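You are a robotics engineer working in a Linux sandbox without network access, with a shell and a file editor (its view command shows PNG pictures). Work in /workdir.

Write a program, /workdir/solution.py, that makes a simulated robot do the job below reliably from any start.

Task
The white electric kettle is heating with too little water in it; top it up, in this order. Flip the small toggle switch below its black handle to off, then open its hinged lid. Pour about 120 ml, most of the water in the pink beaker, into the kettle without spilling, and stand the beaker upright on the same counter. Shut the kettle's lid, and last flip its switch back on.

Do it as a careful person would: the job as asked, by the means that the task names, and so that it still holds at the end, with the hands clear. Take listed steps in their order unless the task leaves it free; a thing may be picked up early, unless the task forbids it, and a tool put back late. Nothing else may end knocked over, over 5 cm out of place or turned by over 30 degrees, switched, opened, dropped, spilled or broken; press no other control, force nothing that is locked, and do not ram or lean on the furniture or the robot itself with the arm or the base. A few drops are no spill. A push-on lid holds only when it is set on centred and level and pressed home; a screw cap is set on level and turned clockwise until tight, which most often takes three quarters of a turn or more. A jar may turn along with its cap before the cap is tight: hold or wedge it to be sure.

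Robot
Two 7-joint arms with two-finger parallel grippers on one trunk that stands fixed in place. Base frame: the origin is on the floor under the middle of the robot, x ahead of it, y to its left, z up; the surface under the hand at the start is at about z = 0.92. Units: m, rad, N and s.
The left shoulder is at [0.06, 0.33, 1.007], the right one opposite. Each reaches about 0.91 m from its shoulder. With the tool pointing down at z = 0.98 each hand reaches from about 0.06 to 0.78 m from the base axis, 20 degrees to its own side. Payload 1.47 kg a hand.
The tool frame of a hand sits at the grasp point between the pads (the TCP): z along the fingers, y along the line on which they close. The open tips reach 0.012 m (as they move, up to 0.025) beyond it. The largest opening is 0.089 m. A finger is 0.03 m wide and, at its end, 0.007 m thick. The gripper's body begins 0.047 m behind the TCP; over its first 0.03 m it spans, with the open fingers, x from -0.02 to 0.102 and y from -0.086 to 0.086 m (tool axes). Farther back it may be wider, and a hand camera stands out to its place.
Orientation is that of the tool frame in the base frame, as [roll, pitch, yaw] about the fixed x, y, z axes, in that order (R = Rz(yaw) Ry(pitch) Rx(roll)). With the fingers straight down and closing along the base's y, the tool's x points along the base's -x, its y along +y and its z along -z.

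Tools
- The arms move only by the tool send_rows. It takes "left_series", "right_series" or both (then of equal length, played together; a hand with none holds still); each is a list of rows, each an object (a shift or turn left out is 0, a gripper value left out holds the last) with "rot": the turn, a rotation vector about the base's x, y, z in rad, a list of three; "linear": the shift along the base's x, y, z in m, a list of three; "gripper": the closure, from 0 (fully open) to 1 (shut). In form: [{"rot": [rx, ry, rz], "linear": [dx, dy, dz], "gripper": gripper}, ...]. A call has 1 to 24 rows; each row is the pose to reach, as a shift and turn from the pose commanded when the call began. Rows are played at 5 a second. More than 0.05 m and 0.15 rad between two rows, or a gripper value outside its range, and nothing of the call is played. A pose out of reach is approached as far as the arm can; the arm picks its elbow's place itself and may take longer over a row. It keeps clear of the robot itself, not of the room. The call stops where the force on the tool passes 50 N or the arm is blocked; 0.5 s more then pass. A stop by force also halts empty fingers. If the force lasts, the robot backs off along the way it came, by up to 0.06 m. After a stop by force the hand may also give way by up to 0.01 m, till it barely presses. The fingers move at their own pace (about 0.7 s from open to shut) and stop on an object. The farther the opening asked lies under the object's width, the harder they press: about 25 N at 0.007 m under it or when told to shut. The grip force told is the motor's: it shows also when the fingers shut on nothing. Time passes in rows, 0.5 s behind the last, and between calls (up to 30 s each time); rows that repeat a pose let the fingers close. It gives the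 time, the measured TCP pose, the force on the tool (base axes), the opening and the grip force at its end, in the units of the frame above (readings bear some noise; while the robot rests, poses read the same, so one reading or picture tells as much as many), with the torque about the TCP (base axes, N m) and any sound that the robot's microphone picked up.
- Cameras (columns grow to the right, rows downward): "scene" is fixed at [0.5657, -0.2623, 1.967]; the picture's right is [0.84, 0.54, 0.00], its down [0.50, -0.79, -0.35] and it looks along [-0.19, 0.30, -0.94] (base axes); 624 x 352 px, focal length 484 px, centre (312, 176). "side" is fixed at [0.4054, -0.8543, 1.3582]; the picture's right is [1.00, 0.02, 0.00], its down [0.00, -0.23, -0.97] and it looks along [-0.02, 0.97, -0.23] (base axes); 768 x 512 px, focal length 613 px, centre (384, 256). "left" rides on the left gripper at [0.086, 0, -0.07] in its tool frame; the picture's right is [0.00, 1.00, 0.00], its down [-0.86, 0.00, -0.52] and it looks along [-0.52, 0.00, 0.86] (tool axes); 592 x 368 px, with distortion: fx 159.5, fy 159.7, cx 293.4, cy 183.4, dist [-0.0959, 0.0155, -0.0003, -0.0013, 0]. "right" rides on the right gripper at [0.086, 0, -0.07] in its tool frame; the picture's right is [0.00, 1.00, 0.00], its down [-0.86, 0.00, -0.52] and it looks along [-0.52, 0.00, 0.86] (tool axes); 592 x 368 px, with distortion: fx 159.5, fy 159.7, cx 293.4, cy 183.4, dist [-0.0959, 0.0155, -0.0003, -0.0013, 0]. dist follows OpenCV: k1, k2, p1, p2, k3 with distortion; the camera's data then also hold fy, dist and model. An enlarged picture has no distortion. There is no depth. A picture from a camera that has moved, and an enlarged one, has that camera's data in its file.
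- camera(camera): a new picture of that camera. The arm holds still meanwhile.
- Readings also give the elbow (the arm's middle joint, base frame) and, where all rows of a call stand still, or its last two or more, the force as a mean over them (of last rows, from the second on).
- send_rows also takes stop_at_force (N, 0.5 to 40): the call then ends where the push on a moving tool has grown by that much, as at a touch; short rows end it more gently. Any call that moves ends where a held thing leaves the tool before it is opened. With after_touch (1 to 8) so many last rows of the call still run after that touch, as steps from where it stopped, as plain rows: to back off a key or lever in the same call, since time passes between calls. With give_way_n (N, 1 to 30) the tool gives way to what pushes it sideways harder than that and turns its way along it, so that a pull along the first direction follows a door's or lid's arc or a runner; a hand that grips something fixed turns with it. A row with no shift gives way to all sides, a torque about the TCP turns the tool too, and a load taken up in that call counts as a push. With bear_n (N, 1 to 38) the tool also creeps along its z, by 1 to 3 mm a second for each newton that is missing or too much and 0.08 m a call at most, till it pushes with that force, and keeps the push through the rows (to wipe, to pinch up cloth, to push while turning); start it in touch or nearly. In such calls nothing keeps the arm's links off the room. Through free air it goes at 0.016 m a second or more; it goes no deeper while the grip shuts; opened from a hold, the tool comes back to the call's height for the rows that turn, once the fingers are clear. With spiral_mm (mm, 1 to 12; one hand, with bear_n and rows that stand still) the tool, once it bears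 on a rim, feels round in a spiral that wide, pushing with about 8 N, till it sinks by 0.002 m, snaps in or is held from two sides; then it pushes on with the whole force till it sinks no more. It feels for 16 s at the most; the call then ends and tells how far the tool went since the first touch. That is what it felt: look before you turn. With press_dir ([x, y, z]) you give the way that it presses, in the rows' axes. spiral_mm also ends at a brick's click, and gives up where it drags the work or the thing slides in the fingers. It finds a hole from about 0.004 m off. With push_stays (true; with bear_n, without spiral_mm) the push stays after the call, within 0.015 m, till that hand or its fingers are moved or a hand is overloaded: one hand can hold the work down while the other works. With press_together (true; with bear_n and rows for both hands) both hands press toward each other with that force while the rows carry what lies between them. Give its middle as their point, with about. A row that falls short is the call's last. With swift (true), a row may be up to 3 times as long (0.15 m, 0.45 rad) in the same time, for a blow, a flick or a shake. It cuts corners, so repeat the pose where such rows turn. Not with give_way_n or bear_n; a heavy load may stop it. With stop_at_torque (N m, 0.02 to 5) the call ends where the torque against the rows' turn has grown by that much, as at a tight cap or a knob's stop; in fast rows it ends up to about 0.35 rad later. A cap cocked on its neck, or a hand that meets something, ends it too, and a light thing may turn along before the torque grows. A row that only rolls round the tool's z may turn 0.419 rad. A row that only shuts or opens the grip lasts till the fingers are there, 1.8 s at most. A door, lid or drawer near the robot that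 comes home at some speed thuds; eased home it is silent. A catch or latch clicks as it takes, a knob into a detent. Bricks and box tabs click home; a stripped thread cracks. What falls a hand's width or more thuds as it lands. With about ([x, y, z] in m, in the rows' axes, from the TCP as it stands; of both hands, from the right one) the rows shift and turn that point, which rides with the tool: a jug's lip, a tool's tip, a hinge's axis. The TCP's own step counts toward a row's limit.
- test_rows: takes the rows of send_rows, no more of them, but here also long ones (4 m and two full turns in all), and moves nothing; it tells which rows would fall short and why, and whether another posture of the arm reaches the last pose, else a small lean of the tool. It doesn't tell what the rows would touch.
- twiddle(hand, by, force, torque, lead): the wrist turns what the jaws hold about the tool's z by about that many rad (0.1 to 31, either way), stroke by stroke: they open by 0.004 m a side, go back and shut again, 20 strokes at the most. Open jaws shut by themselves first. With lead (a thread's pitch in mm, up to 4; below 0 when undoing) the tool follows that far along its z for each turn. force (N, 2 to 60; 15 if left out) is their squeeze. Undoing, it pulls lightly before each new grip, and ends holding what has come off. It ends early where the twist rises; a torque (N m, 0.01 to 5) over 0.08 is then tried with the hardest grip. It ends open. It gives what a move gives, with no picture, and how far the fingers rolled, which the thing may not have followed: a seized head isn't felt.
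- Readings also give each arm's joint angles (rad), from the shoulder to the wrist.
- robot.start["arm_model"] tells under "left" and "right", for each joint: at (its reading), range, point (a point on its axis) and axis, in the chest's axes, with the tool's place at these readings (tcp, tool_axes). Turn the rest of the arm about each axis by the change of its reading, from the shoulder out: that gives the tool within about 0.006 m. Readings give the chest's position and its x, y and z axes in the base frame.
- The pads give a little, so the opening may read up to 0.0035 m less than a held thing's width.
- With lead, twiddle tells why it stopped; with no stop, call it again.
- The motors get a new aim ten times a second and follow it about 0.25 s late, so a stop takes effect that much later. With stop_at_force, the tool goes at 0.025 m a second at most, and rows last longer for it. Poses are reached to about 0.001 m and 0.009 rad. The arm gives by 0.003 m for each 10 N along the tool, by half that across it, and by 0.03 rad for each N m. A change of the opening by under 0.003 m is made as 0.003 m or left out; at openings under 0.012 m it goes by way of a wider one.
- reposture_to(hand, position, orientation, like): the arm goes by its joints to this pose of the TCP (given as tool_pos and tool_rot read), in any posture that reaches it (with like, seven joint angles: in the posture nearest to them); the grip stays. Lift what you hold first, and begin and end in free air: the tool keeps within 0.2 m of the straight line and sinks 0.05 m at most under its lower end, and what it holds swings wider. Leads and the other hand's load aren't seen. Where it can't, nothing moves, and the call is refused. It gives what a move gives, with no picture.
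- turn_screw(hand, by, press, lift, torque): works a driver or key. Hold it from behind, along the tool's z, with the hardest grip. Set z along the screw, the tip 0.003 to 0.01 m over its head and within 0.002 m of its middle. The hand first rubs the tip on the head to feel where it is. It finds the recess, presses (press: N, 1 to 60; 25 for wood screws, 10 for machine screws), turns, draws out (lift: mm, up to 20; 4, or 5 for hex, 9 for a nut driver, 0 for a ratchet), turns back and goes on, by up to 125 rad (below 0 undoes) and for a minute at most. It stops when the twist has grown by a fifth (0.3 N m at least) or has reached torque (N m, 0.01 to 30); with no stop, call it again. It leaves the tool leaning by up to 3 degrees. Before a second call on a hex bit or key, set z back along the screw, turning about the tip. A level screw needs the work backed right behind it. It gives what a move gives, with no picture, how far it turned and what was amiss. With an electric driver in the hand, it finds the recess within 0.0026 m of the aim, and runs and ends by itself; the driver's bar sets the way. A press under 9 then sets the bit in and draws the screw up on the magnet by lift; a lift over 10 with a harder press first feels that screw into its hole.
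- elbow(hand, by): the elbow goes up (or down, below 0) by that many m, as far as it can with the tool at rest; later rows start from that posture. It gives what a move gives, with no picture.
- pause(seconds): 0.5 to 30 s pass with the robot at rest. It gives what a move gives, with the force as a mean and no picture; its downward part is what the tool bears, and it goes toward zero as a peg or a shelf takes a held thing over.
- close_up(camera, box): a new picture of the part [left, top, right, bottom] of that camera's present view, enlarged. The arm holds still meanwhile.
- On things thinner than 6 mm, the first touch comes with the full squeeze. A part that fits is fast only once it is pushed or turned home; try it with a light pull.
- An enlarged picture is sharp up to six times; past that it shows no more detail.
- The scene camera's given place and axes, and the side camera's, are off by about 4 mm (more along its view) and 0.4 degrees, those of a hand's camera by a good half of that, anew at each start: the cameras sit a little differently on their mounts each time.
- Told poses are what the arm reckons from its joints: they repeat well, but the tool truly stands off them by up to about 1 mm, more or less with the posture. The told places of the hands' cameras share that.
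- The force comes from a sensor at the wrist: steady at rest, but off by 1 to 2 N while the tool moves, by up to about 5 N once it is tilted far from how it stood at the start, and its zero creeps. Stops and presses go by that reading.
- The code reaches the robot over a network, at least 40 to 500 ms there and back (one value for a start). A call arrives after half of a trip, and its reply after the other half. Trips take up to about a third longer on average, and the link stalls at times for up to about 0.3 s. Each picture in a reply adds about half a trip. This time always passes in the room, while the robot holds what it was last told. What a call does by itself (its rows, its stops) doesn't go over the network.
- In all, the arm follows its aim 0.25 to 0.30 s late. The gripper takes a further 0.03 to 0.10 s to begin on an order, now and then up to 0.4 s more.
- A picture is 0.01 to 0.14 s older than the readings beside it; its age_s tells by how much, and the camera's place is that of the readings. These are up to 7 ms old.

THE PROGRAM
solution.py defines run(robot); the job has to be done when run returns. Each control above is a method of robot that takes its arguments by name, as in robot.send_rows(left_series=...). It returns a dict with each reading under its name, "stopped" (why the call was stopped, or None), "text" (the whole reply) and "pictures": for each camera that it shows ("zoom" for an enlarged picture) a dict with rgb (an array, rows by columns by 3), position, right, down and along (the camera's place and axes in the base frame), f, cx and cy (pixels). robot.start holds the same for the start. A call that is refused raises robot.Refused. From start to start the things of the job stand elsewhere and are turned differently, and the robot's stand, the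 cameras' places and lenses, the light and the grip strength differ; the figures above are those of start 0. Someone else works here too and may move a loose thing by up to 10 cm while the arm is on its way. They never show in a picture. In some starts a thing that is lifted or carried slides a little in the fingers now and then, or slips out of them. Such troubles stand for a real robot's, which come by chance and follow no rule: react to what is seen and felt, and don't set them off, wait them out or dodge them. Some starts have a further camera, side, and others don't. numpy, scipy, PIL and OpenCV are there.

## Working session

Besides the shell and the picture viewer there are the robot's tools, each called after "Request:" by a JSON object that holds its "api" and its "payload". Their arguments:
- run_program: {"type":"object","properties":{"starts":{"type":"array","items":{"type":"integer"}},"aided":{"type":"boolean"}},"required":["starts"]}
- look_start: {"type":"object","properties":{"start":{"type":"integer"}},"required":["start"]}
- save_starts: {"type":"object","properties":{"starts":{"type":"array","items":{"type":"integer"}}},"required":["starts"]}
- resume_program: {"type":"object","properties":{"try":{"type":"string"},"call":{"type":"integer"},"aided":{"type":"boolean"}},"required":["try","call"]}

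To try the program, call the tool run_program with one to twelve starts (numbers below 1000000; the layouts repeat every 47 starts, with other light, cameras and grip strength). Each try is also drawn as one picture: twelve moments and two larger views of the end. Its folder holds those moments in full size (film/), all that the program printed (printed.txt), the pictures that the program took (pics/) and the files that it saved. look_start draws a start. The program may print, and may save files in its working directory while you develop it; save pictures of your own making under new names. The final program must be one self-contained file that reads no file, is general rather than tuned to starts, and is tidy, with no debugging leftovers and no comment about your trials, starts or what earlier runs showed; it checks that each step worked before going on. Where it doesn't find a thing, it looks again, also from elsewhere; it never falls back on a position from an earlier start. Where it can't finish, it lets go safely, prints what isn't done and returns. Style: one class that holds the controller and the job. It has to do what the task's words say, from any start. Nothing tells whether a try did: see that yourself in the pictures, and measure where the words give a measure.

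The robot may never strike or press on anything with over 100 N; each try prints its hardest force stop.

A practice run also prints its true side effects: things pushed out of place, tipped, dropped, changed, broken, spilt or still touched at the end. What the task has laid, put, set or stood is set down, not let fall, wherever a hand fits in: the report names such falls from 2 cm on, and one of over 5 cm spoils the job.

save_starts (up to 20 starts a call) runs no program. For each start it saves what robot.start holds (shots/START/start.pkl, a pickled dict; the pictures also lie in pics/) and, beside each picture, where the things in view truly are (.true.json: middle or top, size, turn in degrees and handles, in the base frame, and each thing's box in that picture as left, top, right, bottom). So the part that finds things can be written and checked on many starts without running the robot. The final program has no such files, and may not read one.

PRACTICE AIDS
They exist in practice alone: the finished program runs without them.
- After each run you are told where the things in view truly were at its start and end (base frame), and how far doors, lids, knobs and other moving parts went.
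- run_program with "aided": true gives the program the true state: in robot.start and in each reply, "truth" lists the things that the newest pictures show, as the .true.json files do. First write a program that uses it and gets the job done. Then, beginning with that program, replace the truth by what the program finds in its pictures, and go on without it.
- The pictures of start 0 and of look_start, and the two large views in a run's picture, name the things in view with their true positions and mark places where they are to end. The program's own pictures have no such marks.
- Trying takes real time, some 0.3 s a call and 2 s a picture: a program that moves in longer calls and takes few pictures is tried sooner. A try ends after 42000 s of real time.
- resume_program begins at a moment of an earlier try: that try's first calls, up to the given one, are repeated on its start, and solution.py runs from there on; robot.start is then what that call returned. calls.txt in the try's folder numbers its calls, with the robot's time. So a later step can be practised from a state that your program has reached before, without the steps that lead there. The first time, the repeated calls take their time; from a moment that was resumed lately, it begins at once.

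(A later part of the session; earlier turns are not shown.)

Request:
{"api": "run_program", "payload": {"starts": [21,16,85,11,15,41], "aided": true}}

```text
start 21: the program ran to its end; ended at 253 s after 128 calls; force stops 0; side effects: none; picture: runs/021_start21/film.png
truly, at the start (base frame, m): electric kettle switch middle [0.564, 0.013, 0.949], turned to 14.0 degrees (shut 0.0, open 14.0); electric kettle lid middle [0.661, 0.065, 1.135], turned to -0.0 degrees (shut 0.0, open 82.0); pink plastic beaker middle [0.474, -0.054, 0.968], turned -100.0 degrees; electric kettle middle [0.66, 0.037, 1.034], turned -90.0 degrees; street counter top [0.4, 0.2, 0.92], turned 90.0 degrees; bread roll middle [0.396, 0.168, 0.944]; bread roll middle [0.401, 0.095, 0.944]; enamel plate middle [0.4, 0.13, 0.929], turned 90.0 degrees
truly, at the end (base frame, m): electric kettle switch middle [0.564, 0.018, 0.949], turned to 14.0 degrees (shut 0.0, open 14.0); electric kettle lid middle [0.66, 0.07, 1.135], turned to -0.0 degrees (shut 0.0, open 82.0); pink plastic beaker middle [0.43, -0.196, 0.968], turned -116.0 degrees; electric kettle middle [0.66, 0.042, 1.034], turned -90.0 degrees; street counter top [0.4, 0.2, 0.92], turned 90.0 degrees
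truly, parts that move: electric kettle switch turns from 0 (shut) to 14 (open) degrees: 14 at the start, -0 to 14 on the way, 14 at the end; electric kettle lid turns from 0 (shut) to 82 (open) degrees: -0 at the start, -0 to 81.8 on the way, -0 at the end; sandwich press switch turns from -7 (shut) to 7 (open) degrees: -7 at the start, -7 to -7 on the way, -7 at the end; coffee maker switch turns from 0 (shut) to 44 (open) degrees: -0 at the start, -0 to -0 on the way, -0 at the end; third street counter drawer slides from 0 (shut) to 370 (open) mm: 0 at the start, 0 to 0 on the way, 0 at the end; fourth street counter drawer slides from 0 (shut) to 370 (open) mm: 0 at the start, 0 to 0 on the way, 0 at the end; sandwich press lid turns from 0 (shut) to 100 (open) degrees: -0 at the start, -0 to -0 on the way, -0 at the end
-2.4, -0.8] w 0.0624 24.1 K [0.661, 0.039] -90.0 0 lid 81.8 sw 0.0 cup [0.69, 0.119, 1.2] 0
DBG held [ 0.0352 -0.0016 -0.0071] [ 0.911 -0.001 -0.412] 32.9193776871131 0.04842886966561119
DBG poured [np.float64(154.46246764591135), np.float64(153.75079469307477), np.float64(153.75079469307477)] 32.9193776871131 75.7577890300584
DBG held [ 0.0348 -0.0009 -0.0073] [ 0.911 -0.005 -0.413] 32.9193776871131 0.03659249336715745
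90 STOP send_rows stopped in row 14 (left hand): the force on the tool changed by as much as was asked; the commanded pose now lies on the row's line, as far along as the tool got
90 l stood t 175.3 [0.4302, -0.1882, 0.9769] F [0.6, -2.1, -0.8] w 0.0624 23.7 K [0.661, 0.039] -90.0 0 lid 81.8 sw 0.0 cup [0.43, -0.196, 0.968] 0
DBG off None [ 0.35380852 -0.35413412 -0.09939913  1.60533762  0.28628082  0.55714671  0.44754708] [-0.543 -0.417  0.482  1.557  0.876  0.735  0.122]
99 r felt t 195.3 [0.6504, -0.0104, 1.2131] F [-0.2, -0.5, -0.5] w 0.0449 0.0 K [0.661, 0.039] -90.0 0 lid 79.9 sw 0.0 cup [0.43, -0.196, 0.968] 0
100 r pinched t 197.2 [0.6504, -0.0105, 1.2136] F [0.0, -0.4, 1.6] w 0.0236 27.4 K [0.661, 0.039] -89.0 0 lid 78.7 sw 0.0 cup [0.43, -0.196, 0.968] 0
101 r swung t 202.9 [0.6488, 0.0846, 1.1738] F [-1.5, -3.4, -4.1] w 0.0236 27.4 K [0.661, 0.042] -89.0 0 lid 2.8 sw 0.0 cup [0.43, -0.196, 0.968] 0
102 r press 12 t 205.2 [0.6486, 0.0844, 1.1726] F [1.5, -2.4, 4.6] w 0.0236 27.7 K [0.66, 0.042] -89.0 0 lid 2.2 sw 0.0 cup [0.43, -0.196, 0.968] 0
103 r press 20 t 207.5 [0.6483, 0.0853, 1.1693] F [2.1, -1.1, 12.8] w 0.0236 27.3 K [0.66, 0.042] -89.0 0 lid -0.0 sw 0.0 cup [0.43, -0.196, 0.968] 0
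104 r press 8 t 209.9 [0.6485, 0.0854, 1.1695] F [0.3, -2.0, 2.6] w 0.0236 27.5 K [0.66, 0.042] -89.0 0 lid -0.0 sw 0.0 cup [0.43, -0.196, 0.968] 0
DBG missed right 0.0063 [ 0.0006 -0.0004 -0.0063]
DBG lid [-0.39  0.07]
DBG read [0.6596 0.0775 0.0007 1.5943] [0.9  0.61 0.7  0.34] glow 71 0.11
121 l felt t 238.3 [0.5566, 0.0149, 0.9684] F [-0.2, -1.0, 1.0] w 0.0452 0.1 K [0.66, 0.042] -89.0 0 lid -0.0 sw 0.0 cup [0.43, -0.196, 0.968] 0
122 l pinched t 240.2 [0.5564, 0.0141, 0.9686] F [-0.7, -3.5, 1.0] w 0.026 28.0 K [0.659, 0.042] -90.0 0 lid -0.0 sw 0.0 cup [0.43, -0.196, 0.968] 0
123 l flipped t 242.9 [0.5552, 0.0134, 0.9562] F [-2.6, -3.8, 4.4] w 0.026 27.7 K [0.66, 0.042] -90.0 0 lid -0.0 sw 14.0 cup [0.43, -0.196, 0.968] 0
DBG lid [-0.39  0.07]
DBG read [0.6592 0.0777 0.001  1.5853] [0.9  0.57 0.71 0.35] glow 244 1.08
Done: 121 ml poured.

start 16: the program ran to its end; ended at 225 s after 113 calls; force stops 0; side effects: none; picture: runs/021_start16/film.png
truly, at the start (base frame, m): electric kettle switch middle [0.614, 0.063, 0.949], turned to 14.0 degrees (shut 0.0, open 14.0); electric kettle lid middle [0.711, 0.115, 1.135], turned to -0.0 degrees (shut 0.0, open 82.0); pink plastic beaker middle [0.474, -0.067, 0.968], turned -177.0 degrees; electric kettle middle [0.71, 0.087, 1.034], turned -90.0 degrees; street counter top [0.45, 0.25, 0.92], turned 90.0 degrees; bread roll middle [0.446, 0.218, 0.944]; bread roll middle [0.451, 0.145, 0.944]
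truly, at the end (base frame, m): electric kettle switch middle [0.614, 0.068, 0.949], turned to 14.0 degrees (shut 0.0, open 14.0); electric kettle lid middle [0.71, 0.12, 1.135], turned to -0.0 degrees (shut 0.0, open 82.0); pink plastic beaker middle [0.452, -0.081, 0.968], turned -178.0 degrees; electric kettle middle [0.709, 0.092, 1.034], turned -90.0 degrees; street counter top [0.45, 0.25, 0.92], turned 90.0 degrees
truly, parts that move: electric kettle switch turns from 0 (shut) to 14 (open) degrees: 14 at the start, -0 to 14 on the way, 14 at the end; electric kettle lid turns from 0 (shut) to 82 (open) degrees: -0 at the start, -0 to 82 on the way, -0 at the end; lowest louvre of the street window turns from 0 (shut) to 70 (open) degrees: 35 at the start, 35 to 35 on the way, 35 at the end; second louvre of the street window turns from 0 (shut) to 70 (open) degrees: 35 at the start, 35 to 35 on the way, 35 at the end; sandwich press switch turns from -7 (shut) to 7 (open) degrees: -7 at the start, -7 to -7 on the way, -7 at the end; third street counter drawer slides from 0 (shut) to 370 (open) mm: 0 at the start, 0 to 0 on the way, 0 at the end; coffee maker switch turns from 0 (shut) to 44 (open) degrees: -0 at the start, -0 to -0 on the way, -0 at the end; sandwich press lid turns from 0 (shut) to 100 (open) degrees: -0 at the start, -0 to -0 on the way, -0 at the end
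939
DBG held [ 0.0342 -0.0043 -0.0072] [ 0.906 -0.002 -0.424] 153.75079469307477 0.06279507519782404
68 l poured t 129.7 [0.7344, 0.1782, 1.2109] F [-0.3, 0.4, -0.6] w 0.0669 27.6 K [0.71, 0.089] -89.0 0 lid 82.0 sw 0.0 cup [0.737, 0.17, 1.2] 0
DBG held [ 0.0339 -0.0042 -0.0068] [ 0.906 -0.004 -0.423] 32.9193776871131 0.06809633587144097
DBG poured [np.float64(154.46246764591135), np.float64(153.75079469307477), np.float64(153.75079469307477)] 32.9193776871131 75.7577890300584
DBG held [ 0.0336 -0.004  -0.007 ] [ 0.905 -0.009 -0.425] 35.527763552308656 0.05747575147861575
75 STOP send_rows stopped in row 13 (left hand): the force on the tool changed by as much as was asked; the commanded pose now lies on the row's line, as far along as the tool got
75 l stood t 144.6 [0.4514, -0.0724, 0.9788] F [0.0, 0.1, 0.5] w 0.0669 27.9 K [0.71, 0.089] -89.0 0 lid 82.0 sw 0.0 cup [0.452, -0.081, 0.968] 0
DBG off None [-0.73478224 -0.6656104   0.74108934  1.39138449  1.02470369  0.91506935  0.05258866] [ 2.482 -0.663 -0.693  1.36  -1.513  1.246  1.173]
86 r felt t 171.8 [0.7028, 0.0403, 1.2128] F [0.1, 0.4, 0.6] w 0.0445 0.0 K [0.71, 0.089] -89.0 0 lid 79.1 sw 0.0 cup [0.452, -0.081, 0.968] 0
87 r pinched t 173.8 [0.7017, 0.0409, 1.2139] F [-0.1, 0.7, 3.3] w 0.0237 27.2 K [0.711, 0.089] -89.0 0 lid 77.1 sw 0.0 cup [0.452, -0.081, 0.968] 0
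88 r swung t 179.3 [0.6993, 0.1347, 1.1731] F [-0.5, -3.7, 0.3] w 0.0237 27.7 K [0.71, 0.092] -89.0 0 lid 2.1 sw 0.0 cup [0.452, -0.081, 0.968] 0
89 r press 12 t 181.6 [0.6986, 0.1355, 1.1695] F [2.5, -1.2, 11.2] w 0.0237 27.6 K [0.71, 0.092] -89.0 0 lid -0.0 sw 0.0 cup [0.452, -0.081, 0.968] 0
90 r press 8 t 183.9 [0.6987, 0.1355, 1.1696] F [1.8, -1.8, 7.6] w 0.0237 27.9 K [0.71, 0.092] -89.0 0 lid -0.0 sw 0.0 cup [0.452, -0.081, 0.968] 0
DBG missed right 0.0123 [-0.0005  0.0002 -0.0121]
DBG lid [-0.36  0.06]
DBG read [0.7095 0.1289 0.0023 1.6025] [0.91 0.54 0.67 0.33] glow 66 0.05
106 l felt t 210.4 [0.607, 0.0653, 0.9685] F [0.0, -0.1, 0.0] w 0.0448 0.1 K [0.71, 0.092] -89.0 0 lid -0.0 sw 0.0 cup [0.452, -0.081, 0.968] 0
107 l pinched t 212.3 [0.6072, 0.0638, 0.969] F [1.8, -2.3, 0.0] w 0.0259 27.9 K [0.709, 0.092] -90.0 0 lid -0.0 sw 0.0 cup [0.452, -0.081, 0.968] 0
108 l flipped t 215.1 [0.6059, 0.0629, 0.9571] F [-2.0, -2.3, 2.7] w 0.0259 28.1 K [0.709, 0.092] -90.0 0 lid -0.0 sw 14.0 cup [0.452, -0.081, 0.968] 0
DBG lid [-0.39  0.03]
DBG read [0.7089 0.1283 0.0015 1.5895] [0.91 0.49 0.68 0.33] glow 256 1.05
Done: 121 ml poured.

start 85: the program ran to its end; ended at 241 s after 108 calls; force stops 0; side effects: none; picture: runs/021_start85/film.png
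truly, at the start (base frame, m): electric kettle switch middle [0.564, 0.063, 0.949], turned to 14.0 degrees (shut 0.0, open 14.0); electric kettle lid middle [0.661, 0.115, 1.135], turned to -0.0 degrees (shut 0.0, open 82.0); pink plastic beaker middle [0.336, 0.005, 0.968], turned 4.0 degrees; electric kettle middle [0.66, 0.087, 1.034], turned -90.0 degrees; street counter top [0.4, 0.25, 0.92], turned 90.0 degrees; bread roll middle [0.396, 0.218, 0.944]; bread roll middle [0.401, 0.145, 0.944]; enamel plate middle [0.4, 0.18, 0.929], turned 90.0 degrees
truly, at the end (base frame, m): electric kettle switch middle [0.565, 0.067, 0.949], turned to 14.0 degrees (shut 0.0, open 14.0); electric kettle lid middle [0.66, 0.121, 1.135], turned to -0.0 degrees (shut 0.0, open 82.0); pink plastic beaker middle [0.355, -0.078, 0.968], turned -100.0 degrees; electric kettle middle [0.66, 0.093, 1.034], turned -89.0 degrees; street counter top [0.4, 0.25, 0.92], turned 90.0 degrees
truly, parts that move: electric kettle switch turns from 0 (shut) to 14 (open) degrees: 14 at the start, -0 to 14 on the way, 14 at the end; electric kettle lid turns from 0 (shut) to 82 (open) degrees: -0 at the start, -0 to 81.7 on the way, -0 at the end; lowest louvre of the street window turns from 0 (shut) to 70 (open) degrees: 35 at the start, 35 to 35 on the way, 35 at the end; second louvre of the street window turns from 0 (shut) to 70 (open) degrees: 35 at the start, 35 to 35 on the way, 35 at the end; sandwich press switch turns from -7 (shut) to 7 (open) degrees: -7 at the start, -7 to -7 on the way, -7 at the end; third street counter drawer slides from 0 (shut) to 370 (open) mm: 0 at the start, 0 to 0 on the way, 0 at the end; coffee maker switch turns from 0 (shut) to 44 (open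) degrees: -0 at the start, -0 to -0 on the way, -0 at the end; sandwich press lid turns from 0 (shut) to 100 (open) degrees: -0 at the start, -0 to -0 on the way, -0 at the end
.2, -0.3] w 0.0673 26.1 K [0.661, 0.089] -89.0 0 lid 81.7 sw 0.0 cup [0.69, 0.168, 1.199] 2
DBG held [ 0.033  -0.0007 -0.0104] [ 0.882  0.011 -0.47 ] 41.89291786925672 0.09683853353933662
DBG poured [np.float64(153.75079469307477), np.float64(153.75079469307477), np.float64(153.75079469307477)] 41.89291786925672 75.7577890300584
DBG held [ 0.0334 -0.0005 -0.0109] [ 0.884 -0.002 -0.468] 42.4292125764809 0.08322387394759989
73 STOP send_rows stopped in row 10 (left hand): the force on the tool changed by as much as was asked; the commanded pose now lies on the row's line, as far along as the tool got
73 l stood t 157.9 [0.3554, -0.0707, 0.9801] F [-0.9, 0.6, 0.6] w 0.0673 25.7 K [0.661, 0.089] -89.0 0 lid 81.7 sw 0.0 cup [0.355, -0.077, 0.969] 2
DBG off None [-0.90710915 -0.24314344  1.3157699   2.00708365 -0.22622887 -0.33899617  1.88923504] [-1.274 -0.585  1.26   1.817 -1.065 -0.557  3.035]
DBG off None [-0.89754499 -0.23629971  1.31823056  2.00934256 -0.18866798 -0.33792087  1.84778279] [ 0.082  0.009  0.684  1.911  0.827 -0.414  0.675]
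83 r felt t 184.1 [0.6525, 0.0393, 1.2125] F [2.5, 1.0, -0.9] w 0.0446 0.0 K [0.661, 0.089] -89.0 0 lid 79.9 sw 0.0 cup [0.355, -0.078, 0.968] 0
84 r pinched t 186.2 [0.6524, 0.0387, 1.2144] F [3.4, 0.9, 1.6] w 0.0238 26.0 K [0.661, 0.089] -89.0 0 lid 79.2 sw 0.0 cup [0.355, -0.078, 0.968] 0
85 r swung t 191.9 [0.6496, 0.1351, 1.1723] F [1.3, -3.8, 0.5] w 0.0238 26.2 K [0.66, 0.093] -89.0 0 lid 2.2 sw 0.0 cup [0.355, -0.078, 0.968] 0
86 r press 12 t 194.4 [0.6493, 0.1358, 1.169] F [4.2, -0.4, 11.2] w 0.0238 26.2 K [0.66, 0.093] -89.0 0 lid -0.0 sw 0.0 cup [0.355, -0.078, 0.968] 0
87 r press 8 t 197.0 [0.6494, 0.1358, 1.169] F [3.5, -0.8, 7.9] w 0.0238 25.4 K [0.66, 0.093] -89.0 0 lid -0.0 sw 0.0 cup [0.355, -0.078, 0.968] 0
DBG missed right 0.0097 [-0.0007  0.0011 -0.0084]
DBG lid [-0.54  0.08]
DBG read [0.6594 0.1267 0.001  1.5992] [0.88 0.59 0.75 0.32] glow 74 0.05
101 l felt t 223.9 [0.5571, 0.0635, 0.9687] F [-0.9, 0.2, -0.6] w 0.0449 0.0 K [0.66, 0.093] -89.0 0 lid -0.0 sw 0.0 cup [0.355, -0.078, 0.968] 0
102 l pinched t 225.8 [0.5568, 0.0629, 0.9691] F [-0.9, -1.4, -0.2] w 0.0261 26.0 K [0.66, 0.092] -89.0 0 lid -0.0 sw 0.0 cup [0.355, -0.078, 0.968] 0
103 l flipped t 228.7 [0.5559, 0.0617, 0.9568] F [-3.0, -2.0, 0.0] w 0.0261 26.2 K [0.66, 0.093] -89.0 0 lid -0.0 sw 14.0 cup [0.355, -0.078, 0.968] 0
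DBG lid [-0.57  0.04]
DBG read [0.6594 0.1267 0.0008 1.5962] [0.88 0.56 0.75 0.32] glow 258 1.05
Done: 112 ml poured.

start 11: the program ran to its end; ended at 157 s after 80 calls; force stops 0; side effects: none; picture: runs/021_start11/film.png
truly, at the start (base frame, m): electric kettle switch middle [0.564, 0.013, 0.949], turned to 14.0 degrees (shut 0.0, open 14.0); electric kettle lid middle [0.661, 0.065, 1.135], turned to -0.0 degrees (shut 0.0, open 82.0); pink plastic beaker middle [0.334, -0.067, 0.968], turned -35.0 degrees; electric kettle middle [0.66, 0.037, 1.034], turned -90.0 degrees; street counter top [0.4, 0.2, 0.92], turned 90.0 degrees; bread roll middle [0.401, 0.095, 0.944]; bread roll middle [0.396, 0.168, 0.944]; enamel plate middle [0.4, 0.13, 0.929], turned 90.0 degrees
truly, at the end (base frame, m): electric kettle switch middle [0.566, 0.014, 0.958], turned to 0.0 degrees (shut 0.0, open 14.0); electric kettle lid middle [0.663, 0.018, 1.192], turned to 81.9 degrees (shut 0.0, open 82.0); pink plastic beaker middle [0.355, -0.067, 0.968], turned -26.0 degrees; electric kettle middle [0.662, 0.039, 1.034], turned -89.0 degrees; street counter top [0.4, 0.2, 0.92], turned 90.0 degrees
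truly, parts that move: electric kettle switch turns from 0 (shut) to 14 (open) degrees: 14 at the start, -0 to 14 on the way, 0 at the end; electric kettle lid turns from 0 (shut) to 82 (open) degrees: -0 at the start, -0 to 81.9 on the way, 81.9 at the end; lowest louvre of the street window turns from 0 (shut) to 70 (open) degrees: 35 at the start, 35 to 35 on the way, 35 at the end; second louvre of the street window turns from 0 (shut) to 70 (open) degrees: 35 at the start, 35 to 35 on the way, 35 at the end; sandwich press switch turns from -7 (shut) to 7 (open) degrees: -7 at the start, -7 to -7 on the way, -7 at the end; coffee maker switch turns from 0 (shut) to 44 (open) degrees: -0 at the start, -0 to -0 on the way, -0 at the end; third street counter drawer slides from 0 (shut) to 370 (open) mm: 0 at the start, 0 to 0 on the way, 0 at the end; sandwich press lid turns from 0 (shut) to 100 (open) degrees: -0 at the start, -0 to -0 on the way, -0 at the end
low 64 0.05
27 r felt t 44.8 [0.6486, 0.0825, 1.1686] F [0.0, -0.5, 0.1] w 0.0448 0.0 K [0.66, 0.036] -89.0 0 lid -0.0 sw 0.0 cup [0.334, -0.067, 0.968] 0
31 l press 18 t 55.8 [0.6463, 0.1576, 1.1455] F [0.0, 0.3, 17.5] w 0.0 21.8 K [0.661, 0.036] -89.0 0 lid -0.0 sw 0.0 cup [0.334, -0.067, 0.968] 0
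32 r pinched t 57.7 [0.648, 0.0803, 1.1689] F [-2.3, -4.0, 0.1] w 0.0237 25.8 K [0.661, 0.036] -89.0 0 lid -0.0 sw 0.0 cup [0.334, -0.067, 0.968] 0
33 r swung t 61.5 [0.649, 0.0596, 1.1989] F [-3.4, -5.2, -3.9] w 0.0237 25.7 K [0.662, 0.036] -89.0 0 lid 23.9 sw 0.0 cup [0.334, -0.067, 0.968] 0
DBG missed left 0.0167 [ 0.0004  0.0002 -0.0144]
37 r swung t 69.3 [0.6501, -0.0115, 1.2144] F [0.5, 1.1, 1.5] w 0.0237 25.7 K [0.662, 0.039] -89.0 0 lid 78.2 sw 0.0 cup [0.334, -0.067, 0.968] 0
DBG lid [ 0.04 -0.7 ]
DBG read [ 0.6608  0.0723 -0.0047  1.6012] [0.91 0.65] glow 64 0.05
55 l pinched t 99.8 [0.3366, -0.0613, 0.9782] F [0.0, -0.7, -0.5] w 0.0646 25.9 K [0.662, 0.039] -89.0 0 lid 81.9 sw 0.0 cup [0.336, -0.066, 0.968] 0
DBG held [ 0.033  -0.0015 -0.011 ] [ 0.88  -0.01  -0.475] 153.75079469307477 0.07316159514503608
DBG pour [-95.61484121 -73.25783101 -60.        ] (np.float64(1.0387396728510516), np.float64(0.0122996457669834))
DBG held [ 0.0343 -0.0013 -0.0122] [ 0.887  0.    -0.462] 153.75079469307477 0.07938065840107178
DBG held [ 0.0347 -0.0011 -0.0121] [ 0.889  0.007 -0.457] 153.75079469307477 0.054944544871169766
66 l poured t 125.7 [0.6892, 0.1221, 1.2079] F [1.4, -0.7, -0.8] w 0.0627 24.6 K [0.662, 0.039] -89.0 0 lid 81.9 sw 0.0 cup [0.69, 0.118, 1.199] 1
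DBG held [ 0.0345 -0.0006 -0.012 ] [ 0.89   0.007 -0.456] 37.63508098461328 0.07277451149745559
DBG poured [np.float64(153.75079469307477), np.float64(153.75079469307477), np.float64(153.75079469307477)] 37.63508098461328 75.7577890300584
DBG held [ 0.0342 -0.0014 -0.012 ] [ 0.891 -0.001 -0.455] 37.10690500354926 0.0818200596517624
73 STOP send_rows stopped in row 12 (left hand): the force on the tool changed by as much as was asked; the commanded pose now lies on the row's line, as far along as the tool got
73 l stood t 139.7 [0.3554, -0.0626, 0.9768] F [0.4, -0.8, 0.6] w 0.0627 24.8 K [0.662, 0.039] -89.0 0 lid 81.9 sw 0.0 cup [0.355, -0.067, 0.968] 1
DBG off None [ 0.54148254 -0.11425729  0.0315615   2.09513997  0.30936864 -0.36642183  1.16416374] [-0.833 -0.428  1.216  1.819  2.131  0.154 -0.295]
Stopped because there is no clear way for the right arm. Not done: shut the lid; switch the kettle on.

start 15: the program ran to its end; ended at 240 s after 114 calls; force stops 0; side effects: none; picture: runs/021_start15/film.png
truly, at the start (base frame, m): electric kettle switch middle [0.664, 0.013, 0.949], turned to 14.0 degrees (shut 0.0, open 14.0); electric kettle lid middle [0.761, 0.065, 1.135], turned to -0.0 degrees (shut 0.0, open 82.0); pink plastic beaker middle [0.486, -0.259, 0.968], turned -79.0 degrees; electric kettle middle [0.76, 0.037, 1.034], turned -90.0 degrees; street counter top [0.5, 0.2, 0.92], turned 90.0 degrees; bread roll middle [0.501, 0.095, 0.944]; bread roll middle [0.496, 0.168, 0.944]
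truly, at the end (base frame, m): electric kettle switch middle [0.666, 0.014, 0.949], turned to 14.0 degrees (shut 0.0, open 14.0); electric kettle lid middle [0.759, 0.07, 1.135], turned to -0.0 degrees (shut 0.0, open 82.0); pink plastic beaker middle [0.485, -0.265, 0.968], turned -73.0 degrees; electric kettle middle [0.76, 0.042, 1.034], turned -87.0 degrees; street counter top [0.5, 0.2, 0.92], turned 90.0 degrees
truly, parts that move: electric kettle switch turns from 0 (shut) to 14 (open) degrees: 14 at the start, -0 to 14 on the way, 14 at the end; electric kettle lid turns from 0 (shut) to 82 (open) degrees: -0 at the start, -0 to 81.9 on the way, -0 at the end; sandwich press switch turns from -7 (shut) to 7 (open) degrees: -7 at the start, -7 to -7 on the way, -7 at the end; third street counter drawer slides from 0 (shut) to 370 (open) mm: 0 at the start, 0 to 0 on the way, 0 at the end; coffee maker switch turns from 0 (shut) to 44 (open) degrees: -0 at the start, -0 to -0 on the way, -0 at the end; sandwich press lid turns from 0 (shut) to 100 (open) degrees: -0 at the start, -0 to -0 on the way, -0 at the end; fourth street counter drawer slides from 0 (shut) to 370 (open) mm: 0 at the start, 0 to 0 on the way, 0 at the end
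.023 -0.402] 153.75079469307477 0.05350875201987442
68 l poured t 134.1 [0.775, 0.1337, 1.209] F [-0.2, -0.1, -0.2] w 0.062 23.6 K [0.761, 0.04] -88.0 0 lid 81.9 sw 0.0 cup [0.779, 0.125, 1.2] 2
DBG held [ 0.0372  0.001  -0.0064] [ 0.918 -0.008 -0.395] 37.10690500354926 0.05831117184043617
DBG poured [np.float64(154.46246764591135), np.float64(153.75079469307477), np.float64(153.75079469307477)] 37.10690500354926 75.7577890300584
DBG held [ 0.0376  0.001  -0.0051] [ 0.919 -0.013 -0.395] 38.16415598846113 0.0471626715875477
75 STOP send_rows stopped in row 12 (left hand): the force on the tool changed by as much as was asked; the commanded pose now lies on the row's line, as far along as the tool got
75 l stood t 151.5 [0.4865, -0.2557, 0.9764] F [-0.3, -0.1, 1.1] w 0.062 22.7 K [0.761, 0.04] -88.0 0 lid 81.9 sw 0.0 cup [0.485, -0.265, 0.968] 0
DBG off None [-0.12734124  0.21832782  0.60883511  1.75118117 -0.0403032  -0.29972643  1.35752041] [ 0.738  0.262 -0.599  1.566 -1.059 -0.393  2.604]
85 r felt t 177.9 [0.7528, -0.0101, 1.2136] F [-0.7, 0.2, 1.7] w 0.0444 0.1 K [0.761, 0.04] -88.0 0 lid 79.3 sw 0.0 cup [0.485, -0.265, 0.968] 0
86 r pinched t 180.1 [0.7526, -0.0102, 1.2137] F [-0.6, -0.7, 1.9] w 0.0236 27.0 K [0.761, 0.04] -88.0 0 lid 78.2 sw 0.0 cup [0.485, -0.265, 0.968] 0
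87 r swung t 185.7 [0.7483, 0.0839, 1.1733] F [-0.9, -3.7, -2.0] w 0.0236 27.7 K [0.76, 0.042] -88.0 0 lid 2.5 sw 0.0 cup [0.485, -0.265, 0.968] 0
88 r press 12 t 188.2 [0.7471, 0.0844, 1.1696] F [4.2, 1.0, 10.9] w 0.0236 28.0 K [0.76, 0.042] -87.0 0 lid -0.0 sw 0.0 cup [0.485, -0.265, 0.968] 0
89 r press 8 t 190.5 [0.7471, 0.0844, 1.1696] F [0.8, -1.3, 8.1] w 0.0236 27.1 K [0.76, 0.042] -87.0 0 lid -0.0 sw 0.0 cup [0.485, -0.265, 0.968] 0
DBG missed right 0.0128 [ 0.0006  0.0008 -0.011 ]
DBG lid [-0.56  0.06]
DBG read [0.7572 0.0768 0.0014 1.6348] [0.9  0.56 0.69 0.39] glow 54 0.06
106 l felt t 222.0 [0.658, 0.0107, 0.968] F [-0.6, 0.4, -0.2] w 0.0448 0.0 K [0.76, 0.042] -87.0 0 lid -0.0 sw 0.0 cup [0.485, -0.265, 0.968] 0
107 l pinched t 223.8 [0.6573, 0.0098, 0.9687] F [0.0, -0.5, 0.0] w 0.0264 27.5 K [0.76, 0.042] -88.0 0 lid -0.0 sw 0.0 cup [0.485, -0.265, 0.968] 0
108 l flipped t 226.6 [0.6566, 0.0089, 0.9564] F [2.0, -1.9, 1.2] w 0.026 28.0 K [0.76, 0.042] -87.0 0 lid -0.0 sw 14.0 cup [0.485, -0.265, 0.968] 0
DBG missed left 0.0034 [ 0.0003  0.0014 -0.0019]
DBG lid [-0.56  0.06]
DBG read [0.7571 0.0766 0.0014 1.6378] [0.9  0.54 0.72 0.37] glow 218 1.17
Done: 117 ml poured.

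start 41: the program ran to its end; ended at 239 s after 116 calls; force stops 0; side effects: none; picture: runs/021_start41/film.png
truly, at the start (base frame, m): electric kettle switch middle [0.664, 0.013, 0.949], turned to 14.0 degrees (shut 0.0, open 14.0); electric kettle lid middle [0.761, 0.065, 1.135], turned to -0.0 degrees (shut 0.0, open 82.0); pink plastic beaker middle [0.474, -0.242, 0.968], turned 53.0 degrees; electric kettle middle [0.76, 0.037, 1.034], turned -90.0 degrees; street counter top [0.5, 0.2, 0.92], turned 90.0 degrees; bread roll middle [0.501, 0.095, 0.944]; bread roll middle [0.496, 0.168, 0.944]
truly, at the end (base frame, m): electric kettle switch middle [0.667, 0.005, 0.949], turned to 14.0 degrees (shut 0.0, open 14.0); electric kettle lid middle [0.761, 0.061, 1.135], turned to -0.0 degrees (shut 0.0, open 82.0); pink plastic beaker middle [0.469, -0.249, 0.968], turned 55.0 degrees; electric kettle middle [0.762, 0.033, 1.034], turned -87.0 degrees; street counter top [0.5, 0.2, 0.92], turned 90.0 degrees
truly, parts that move: electric kettle switch turns from 0 (shut) to 14 (open) degrees: 14 at the start, -0 to 14 on the way, 14 at the end; electric kettle lid turns from 0 (shut) to 82 (open) degrees: -0 at the start, -0 to 82 on the way, -0 at the end; lowest louvre of the street window turns from 0 (shut) to 70 (open) degrees: 35 at the start, 35 to 35 on the way, 35 at the end; second louvre of the street window turns from 0 (shut) to 70 (open) degrees: 35 at the start, 35 to 35 on the way, 35 at the end; sandwich press switch turns from -7 (shut) to 7 (open) degrees: -7 at the start, -7 to -7 on the way, -7 at the end; coffee maker switch turns from 0 (shut) to 44 (open) degrees: -0 at the start, -0 to -0 on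 the way, -0 at the end; third street counter drawer slides from 0 (shut) to 370 (open) mm: 0 at the start, 0 to 0 on the way, 0 at the end; sandwich press lid turns from 0 (shut) to 100 (open) degrees: -0 at the start, -0 to -0 on the way, -0 at the end
held [ 0.035   0.0004 -0.0077] [ 0.909  0.003 -0.417] 153.75079469307477 0.04190573332010726
72 l poured t 141.4 [0.7874, 0.1166, 1.209] F [0.0, -0.4, -0.3] w 0.0651 28.0 K [0.761, 0.034] -89.0 0 lid 81.9 sw 0.0 cup [0.79, 0.111, 1.199] 0
DBG held [ 0.0347  0.0004 -0.0078] [ 0.91   0.002 -0.416] 33.63427847867213 0.04314767695394137
DBG poured [np.float64(153.75079469307477), np.float64(153.75079469307477), np.float64(153.75079469307477)] 33.63427847867213 75.7577890300584
DBG held [ 0.0345 -0.0004 -0.0076] [ 0.911 -0.007 -0.412] 35.00317601762843 0.05716932192093161
79 STOP send_rows stopped in row 12 (left hand): the force on the tool changed by as much as was asked; the commanded pose now lies on the row's line, as far along as the tool got
79 l stood t 158.0 [0.4701, -0.2428, 0.9775] F [0.9, -0.3, 0.1] w 0.0651 27.6 K [0.761, 0.034] -89.0 0 lid 81.9 sw 0.0 cup [0.469, -0.249, 0.968] 1
88 r felt t 178.4 [0.7523, -0.0201, 1.2136] F [-1.2, -2.1, -1.4] w 0.0443 0.0 K [0.761, 0.034] -89.0 0 lid 81.9 sw 0.0 cup [0.469, -0.249, 0.968] 0
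89 r pinched t 180.4 [0.7522, -0.0203, 1.2135] F [-1.3, -2.4, -0.9] w 0.0236 27.7 K [0.761, 0.034] -89.0 0 lid 82.0 sw 0.0 cup [0.469, -0.249, 0.968] 0
90 r swung t 186.1 [0.7492, 0.0757, 1.173] F [1.6, -0.5, 1.7] w 0.0236 28.0 K [0.761, 0.033] -88.0 0 lid 2.6 sw 0.0 cup [0.469, -0.249, 0.968] 0
91 r press 12 t 188.6 [0.7489, 0.0761, 1.1721] F [2.3, 0.3, 12.0] w 0.0236 28.0 K [0.761, 0.033] -88.0 0 lid 2.0 sw 0.0 cup [0.469, -0.249, 0.968] 0
92 r press 20 t 191.0 [0.7484, 0.0768, 1.1685] F [5.2, 2.0, 19.9] w 0.0236 27.8 K [0.761, 0.033] -88.0 0 lid -0.0 sw 0.0 cup [0.469, -0.249, 0.968] 0
93 r press 8 t 193.5 [0.7486, 0.0768, 1.1686] F [2.6, 1.3, 8.4] w 0.0236 27.8 K [0.761, 0.033] -88.0 0 lid -0.0 sw 0.0 cup [0.469, -0.249, 0.968] 0
DBG missed right 0.0099 [ 0.0003 -0.0005 -0.0085]
DBG lid [-0.78  0.01]
DBG read [0.7596 0.0646 0.0016 1.6141] [0.89 0.63 0.77 0.37] glow 72 0.05
109 l felt t 222.5 [0.6588, 0.001, 0.9689] F [0.3, -0.1, 1.0] w 0.045 0.0 K [0.761, 0.033] -88.0 0 lid -0.0 sw 0.0 cup [0.469, -0.249, 0.968] 0
110 l pinched t 224.3 [0.6587, 0.0006, 0.969] F [1.1, -0.6, 0.9] w 0.026 28.5 K [0.761, 0.033] -88.0 0 lid -0.0 sw 0.0 cup [0.469, -0.249, 0.968] 0
111 l flipped t 227.2 [0.6578, -0.0003, 0.9559] F [0.7, -0.3, 1.9] w 0.026 28.4 K [0.762, 0.033] -88.0 0 lid -0.0 sw 13.9 cup [0.469, -0.249, 0.968] 0
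DBG lid [-0.78  0.01]
DBG read [0.7601 0.0641 0.0019 1.6281] [0.88 0.59 0.77 0.37] glow 259 1.0
Done: 120 ml poured.
```

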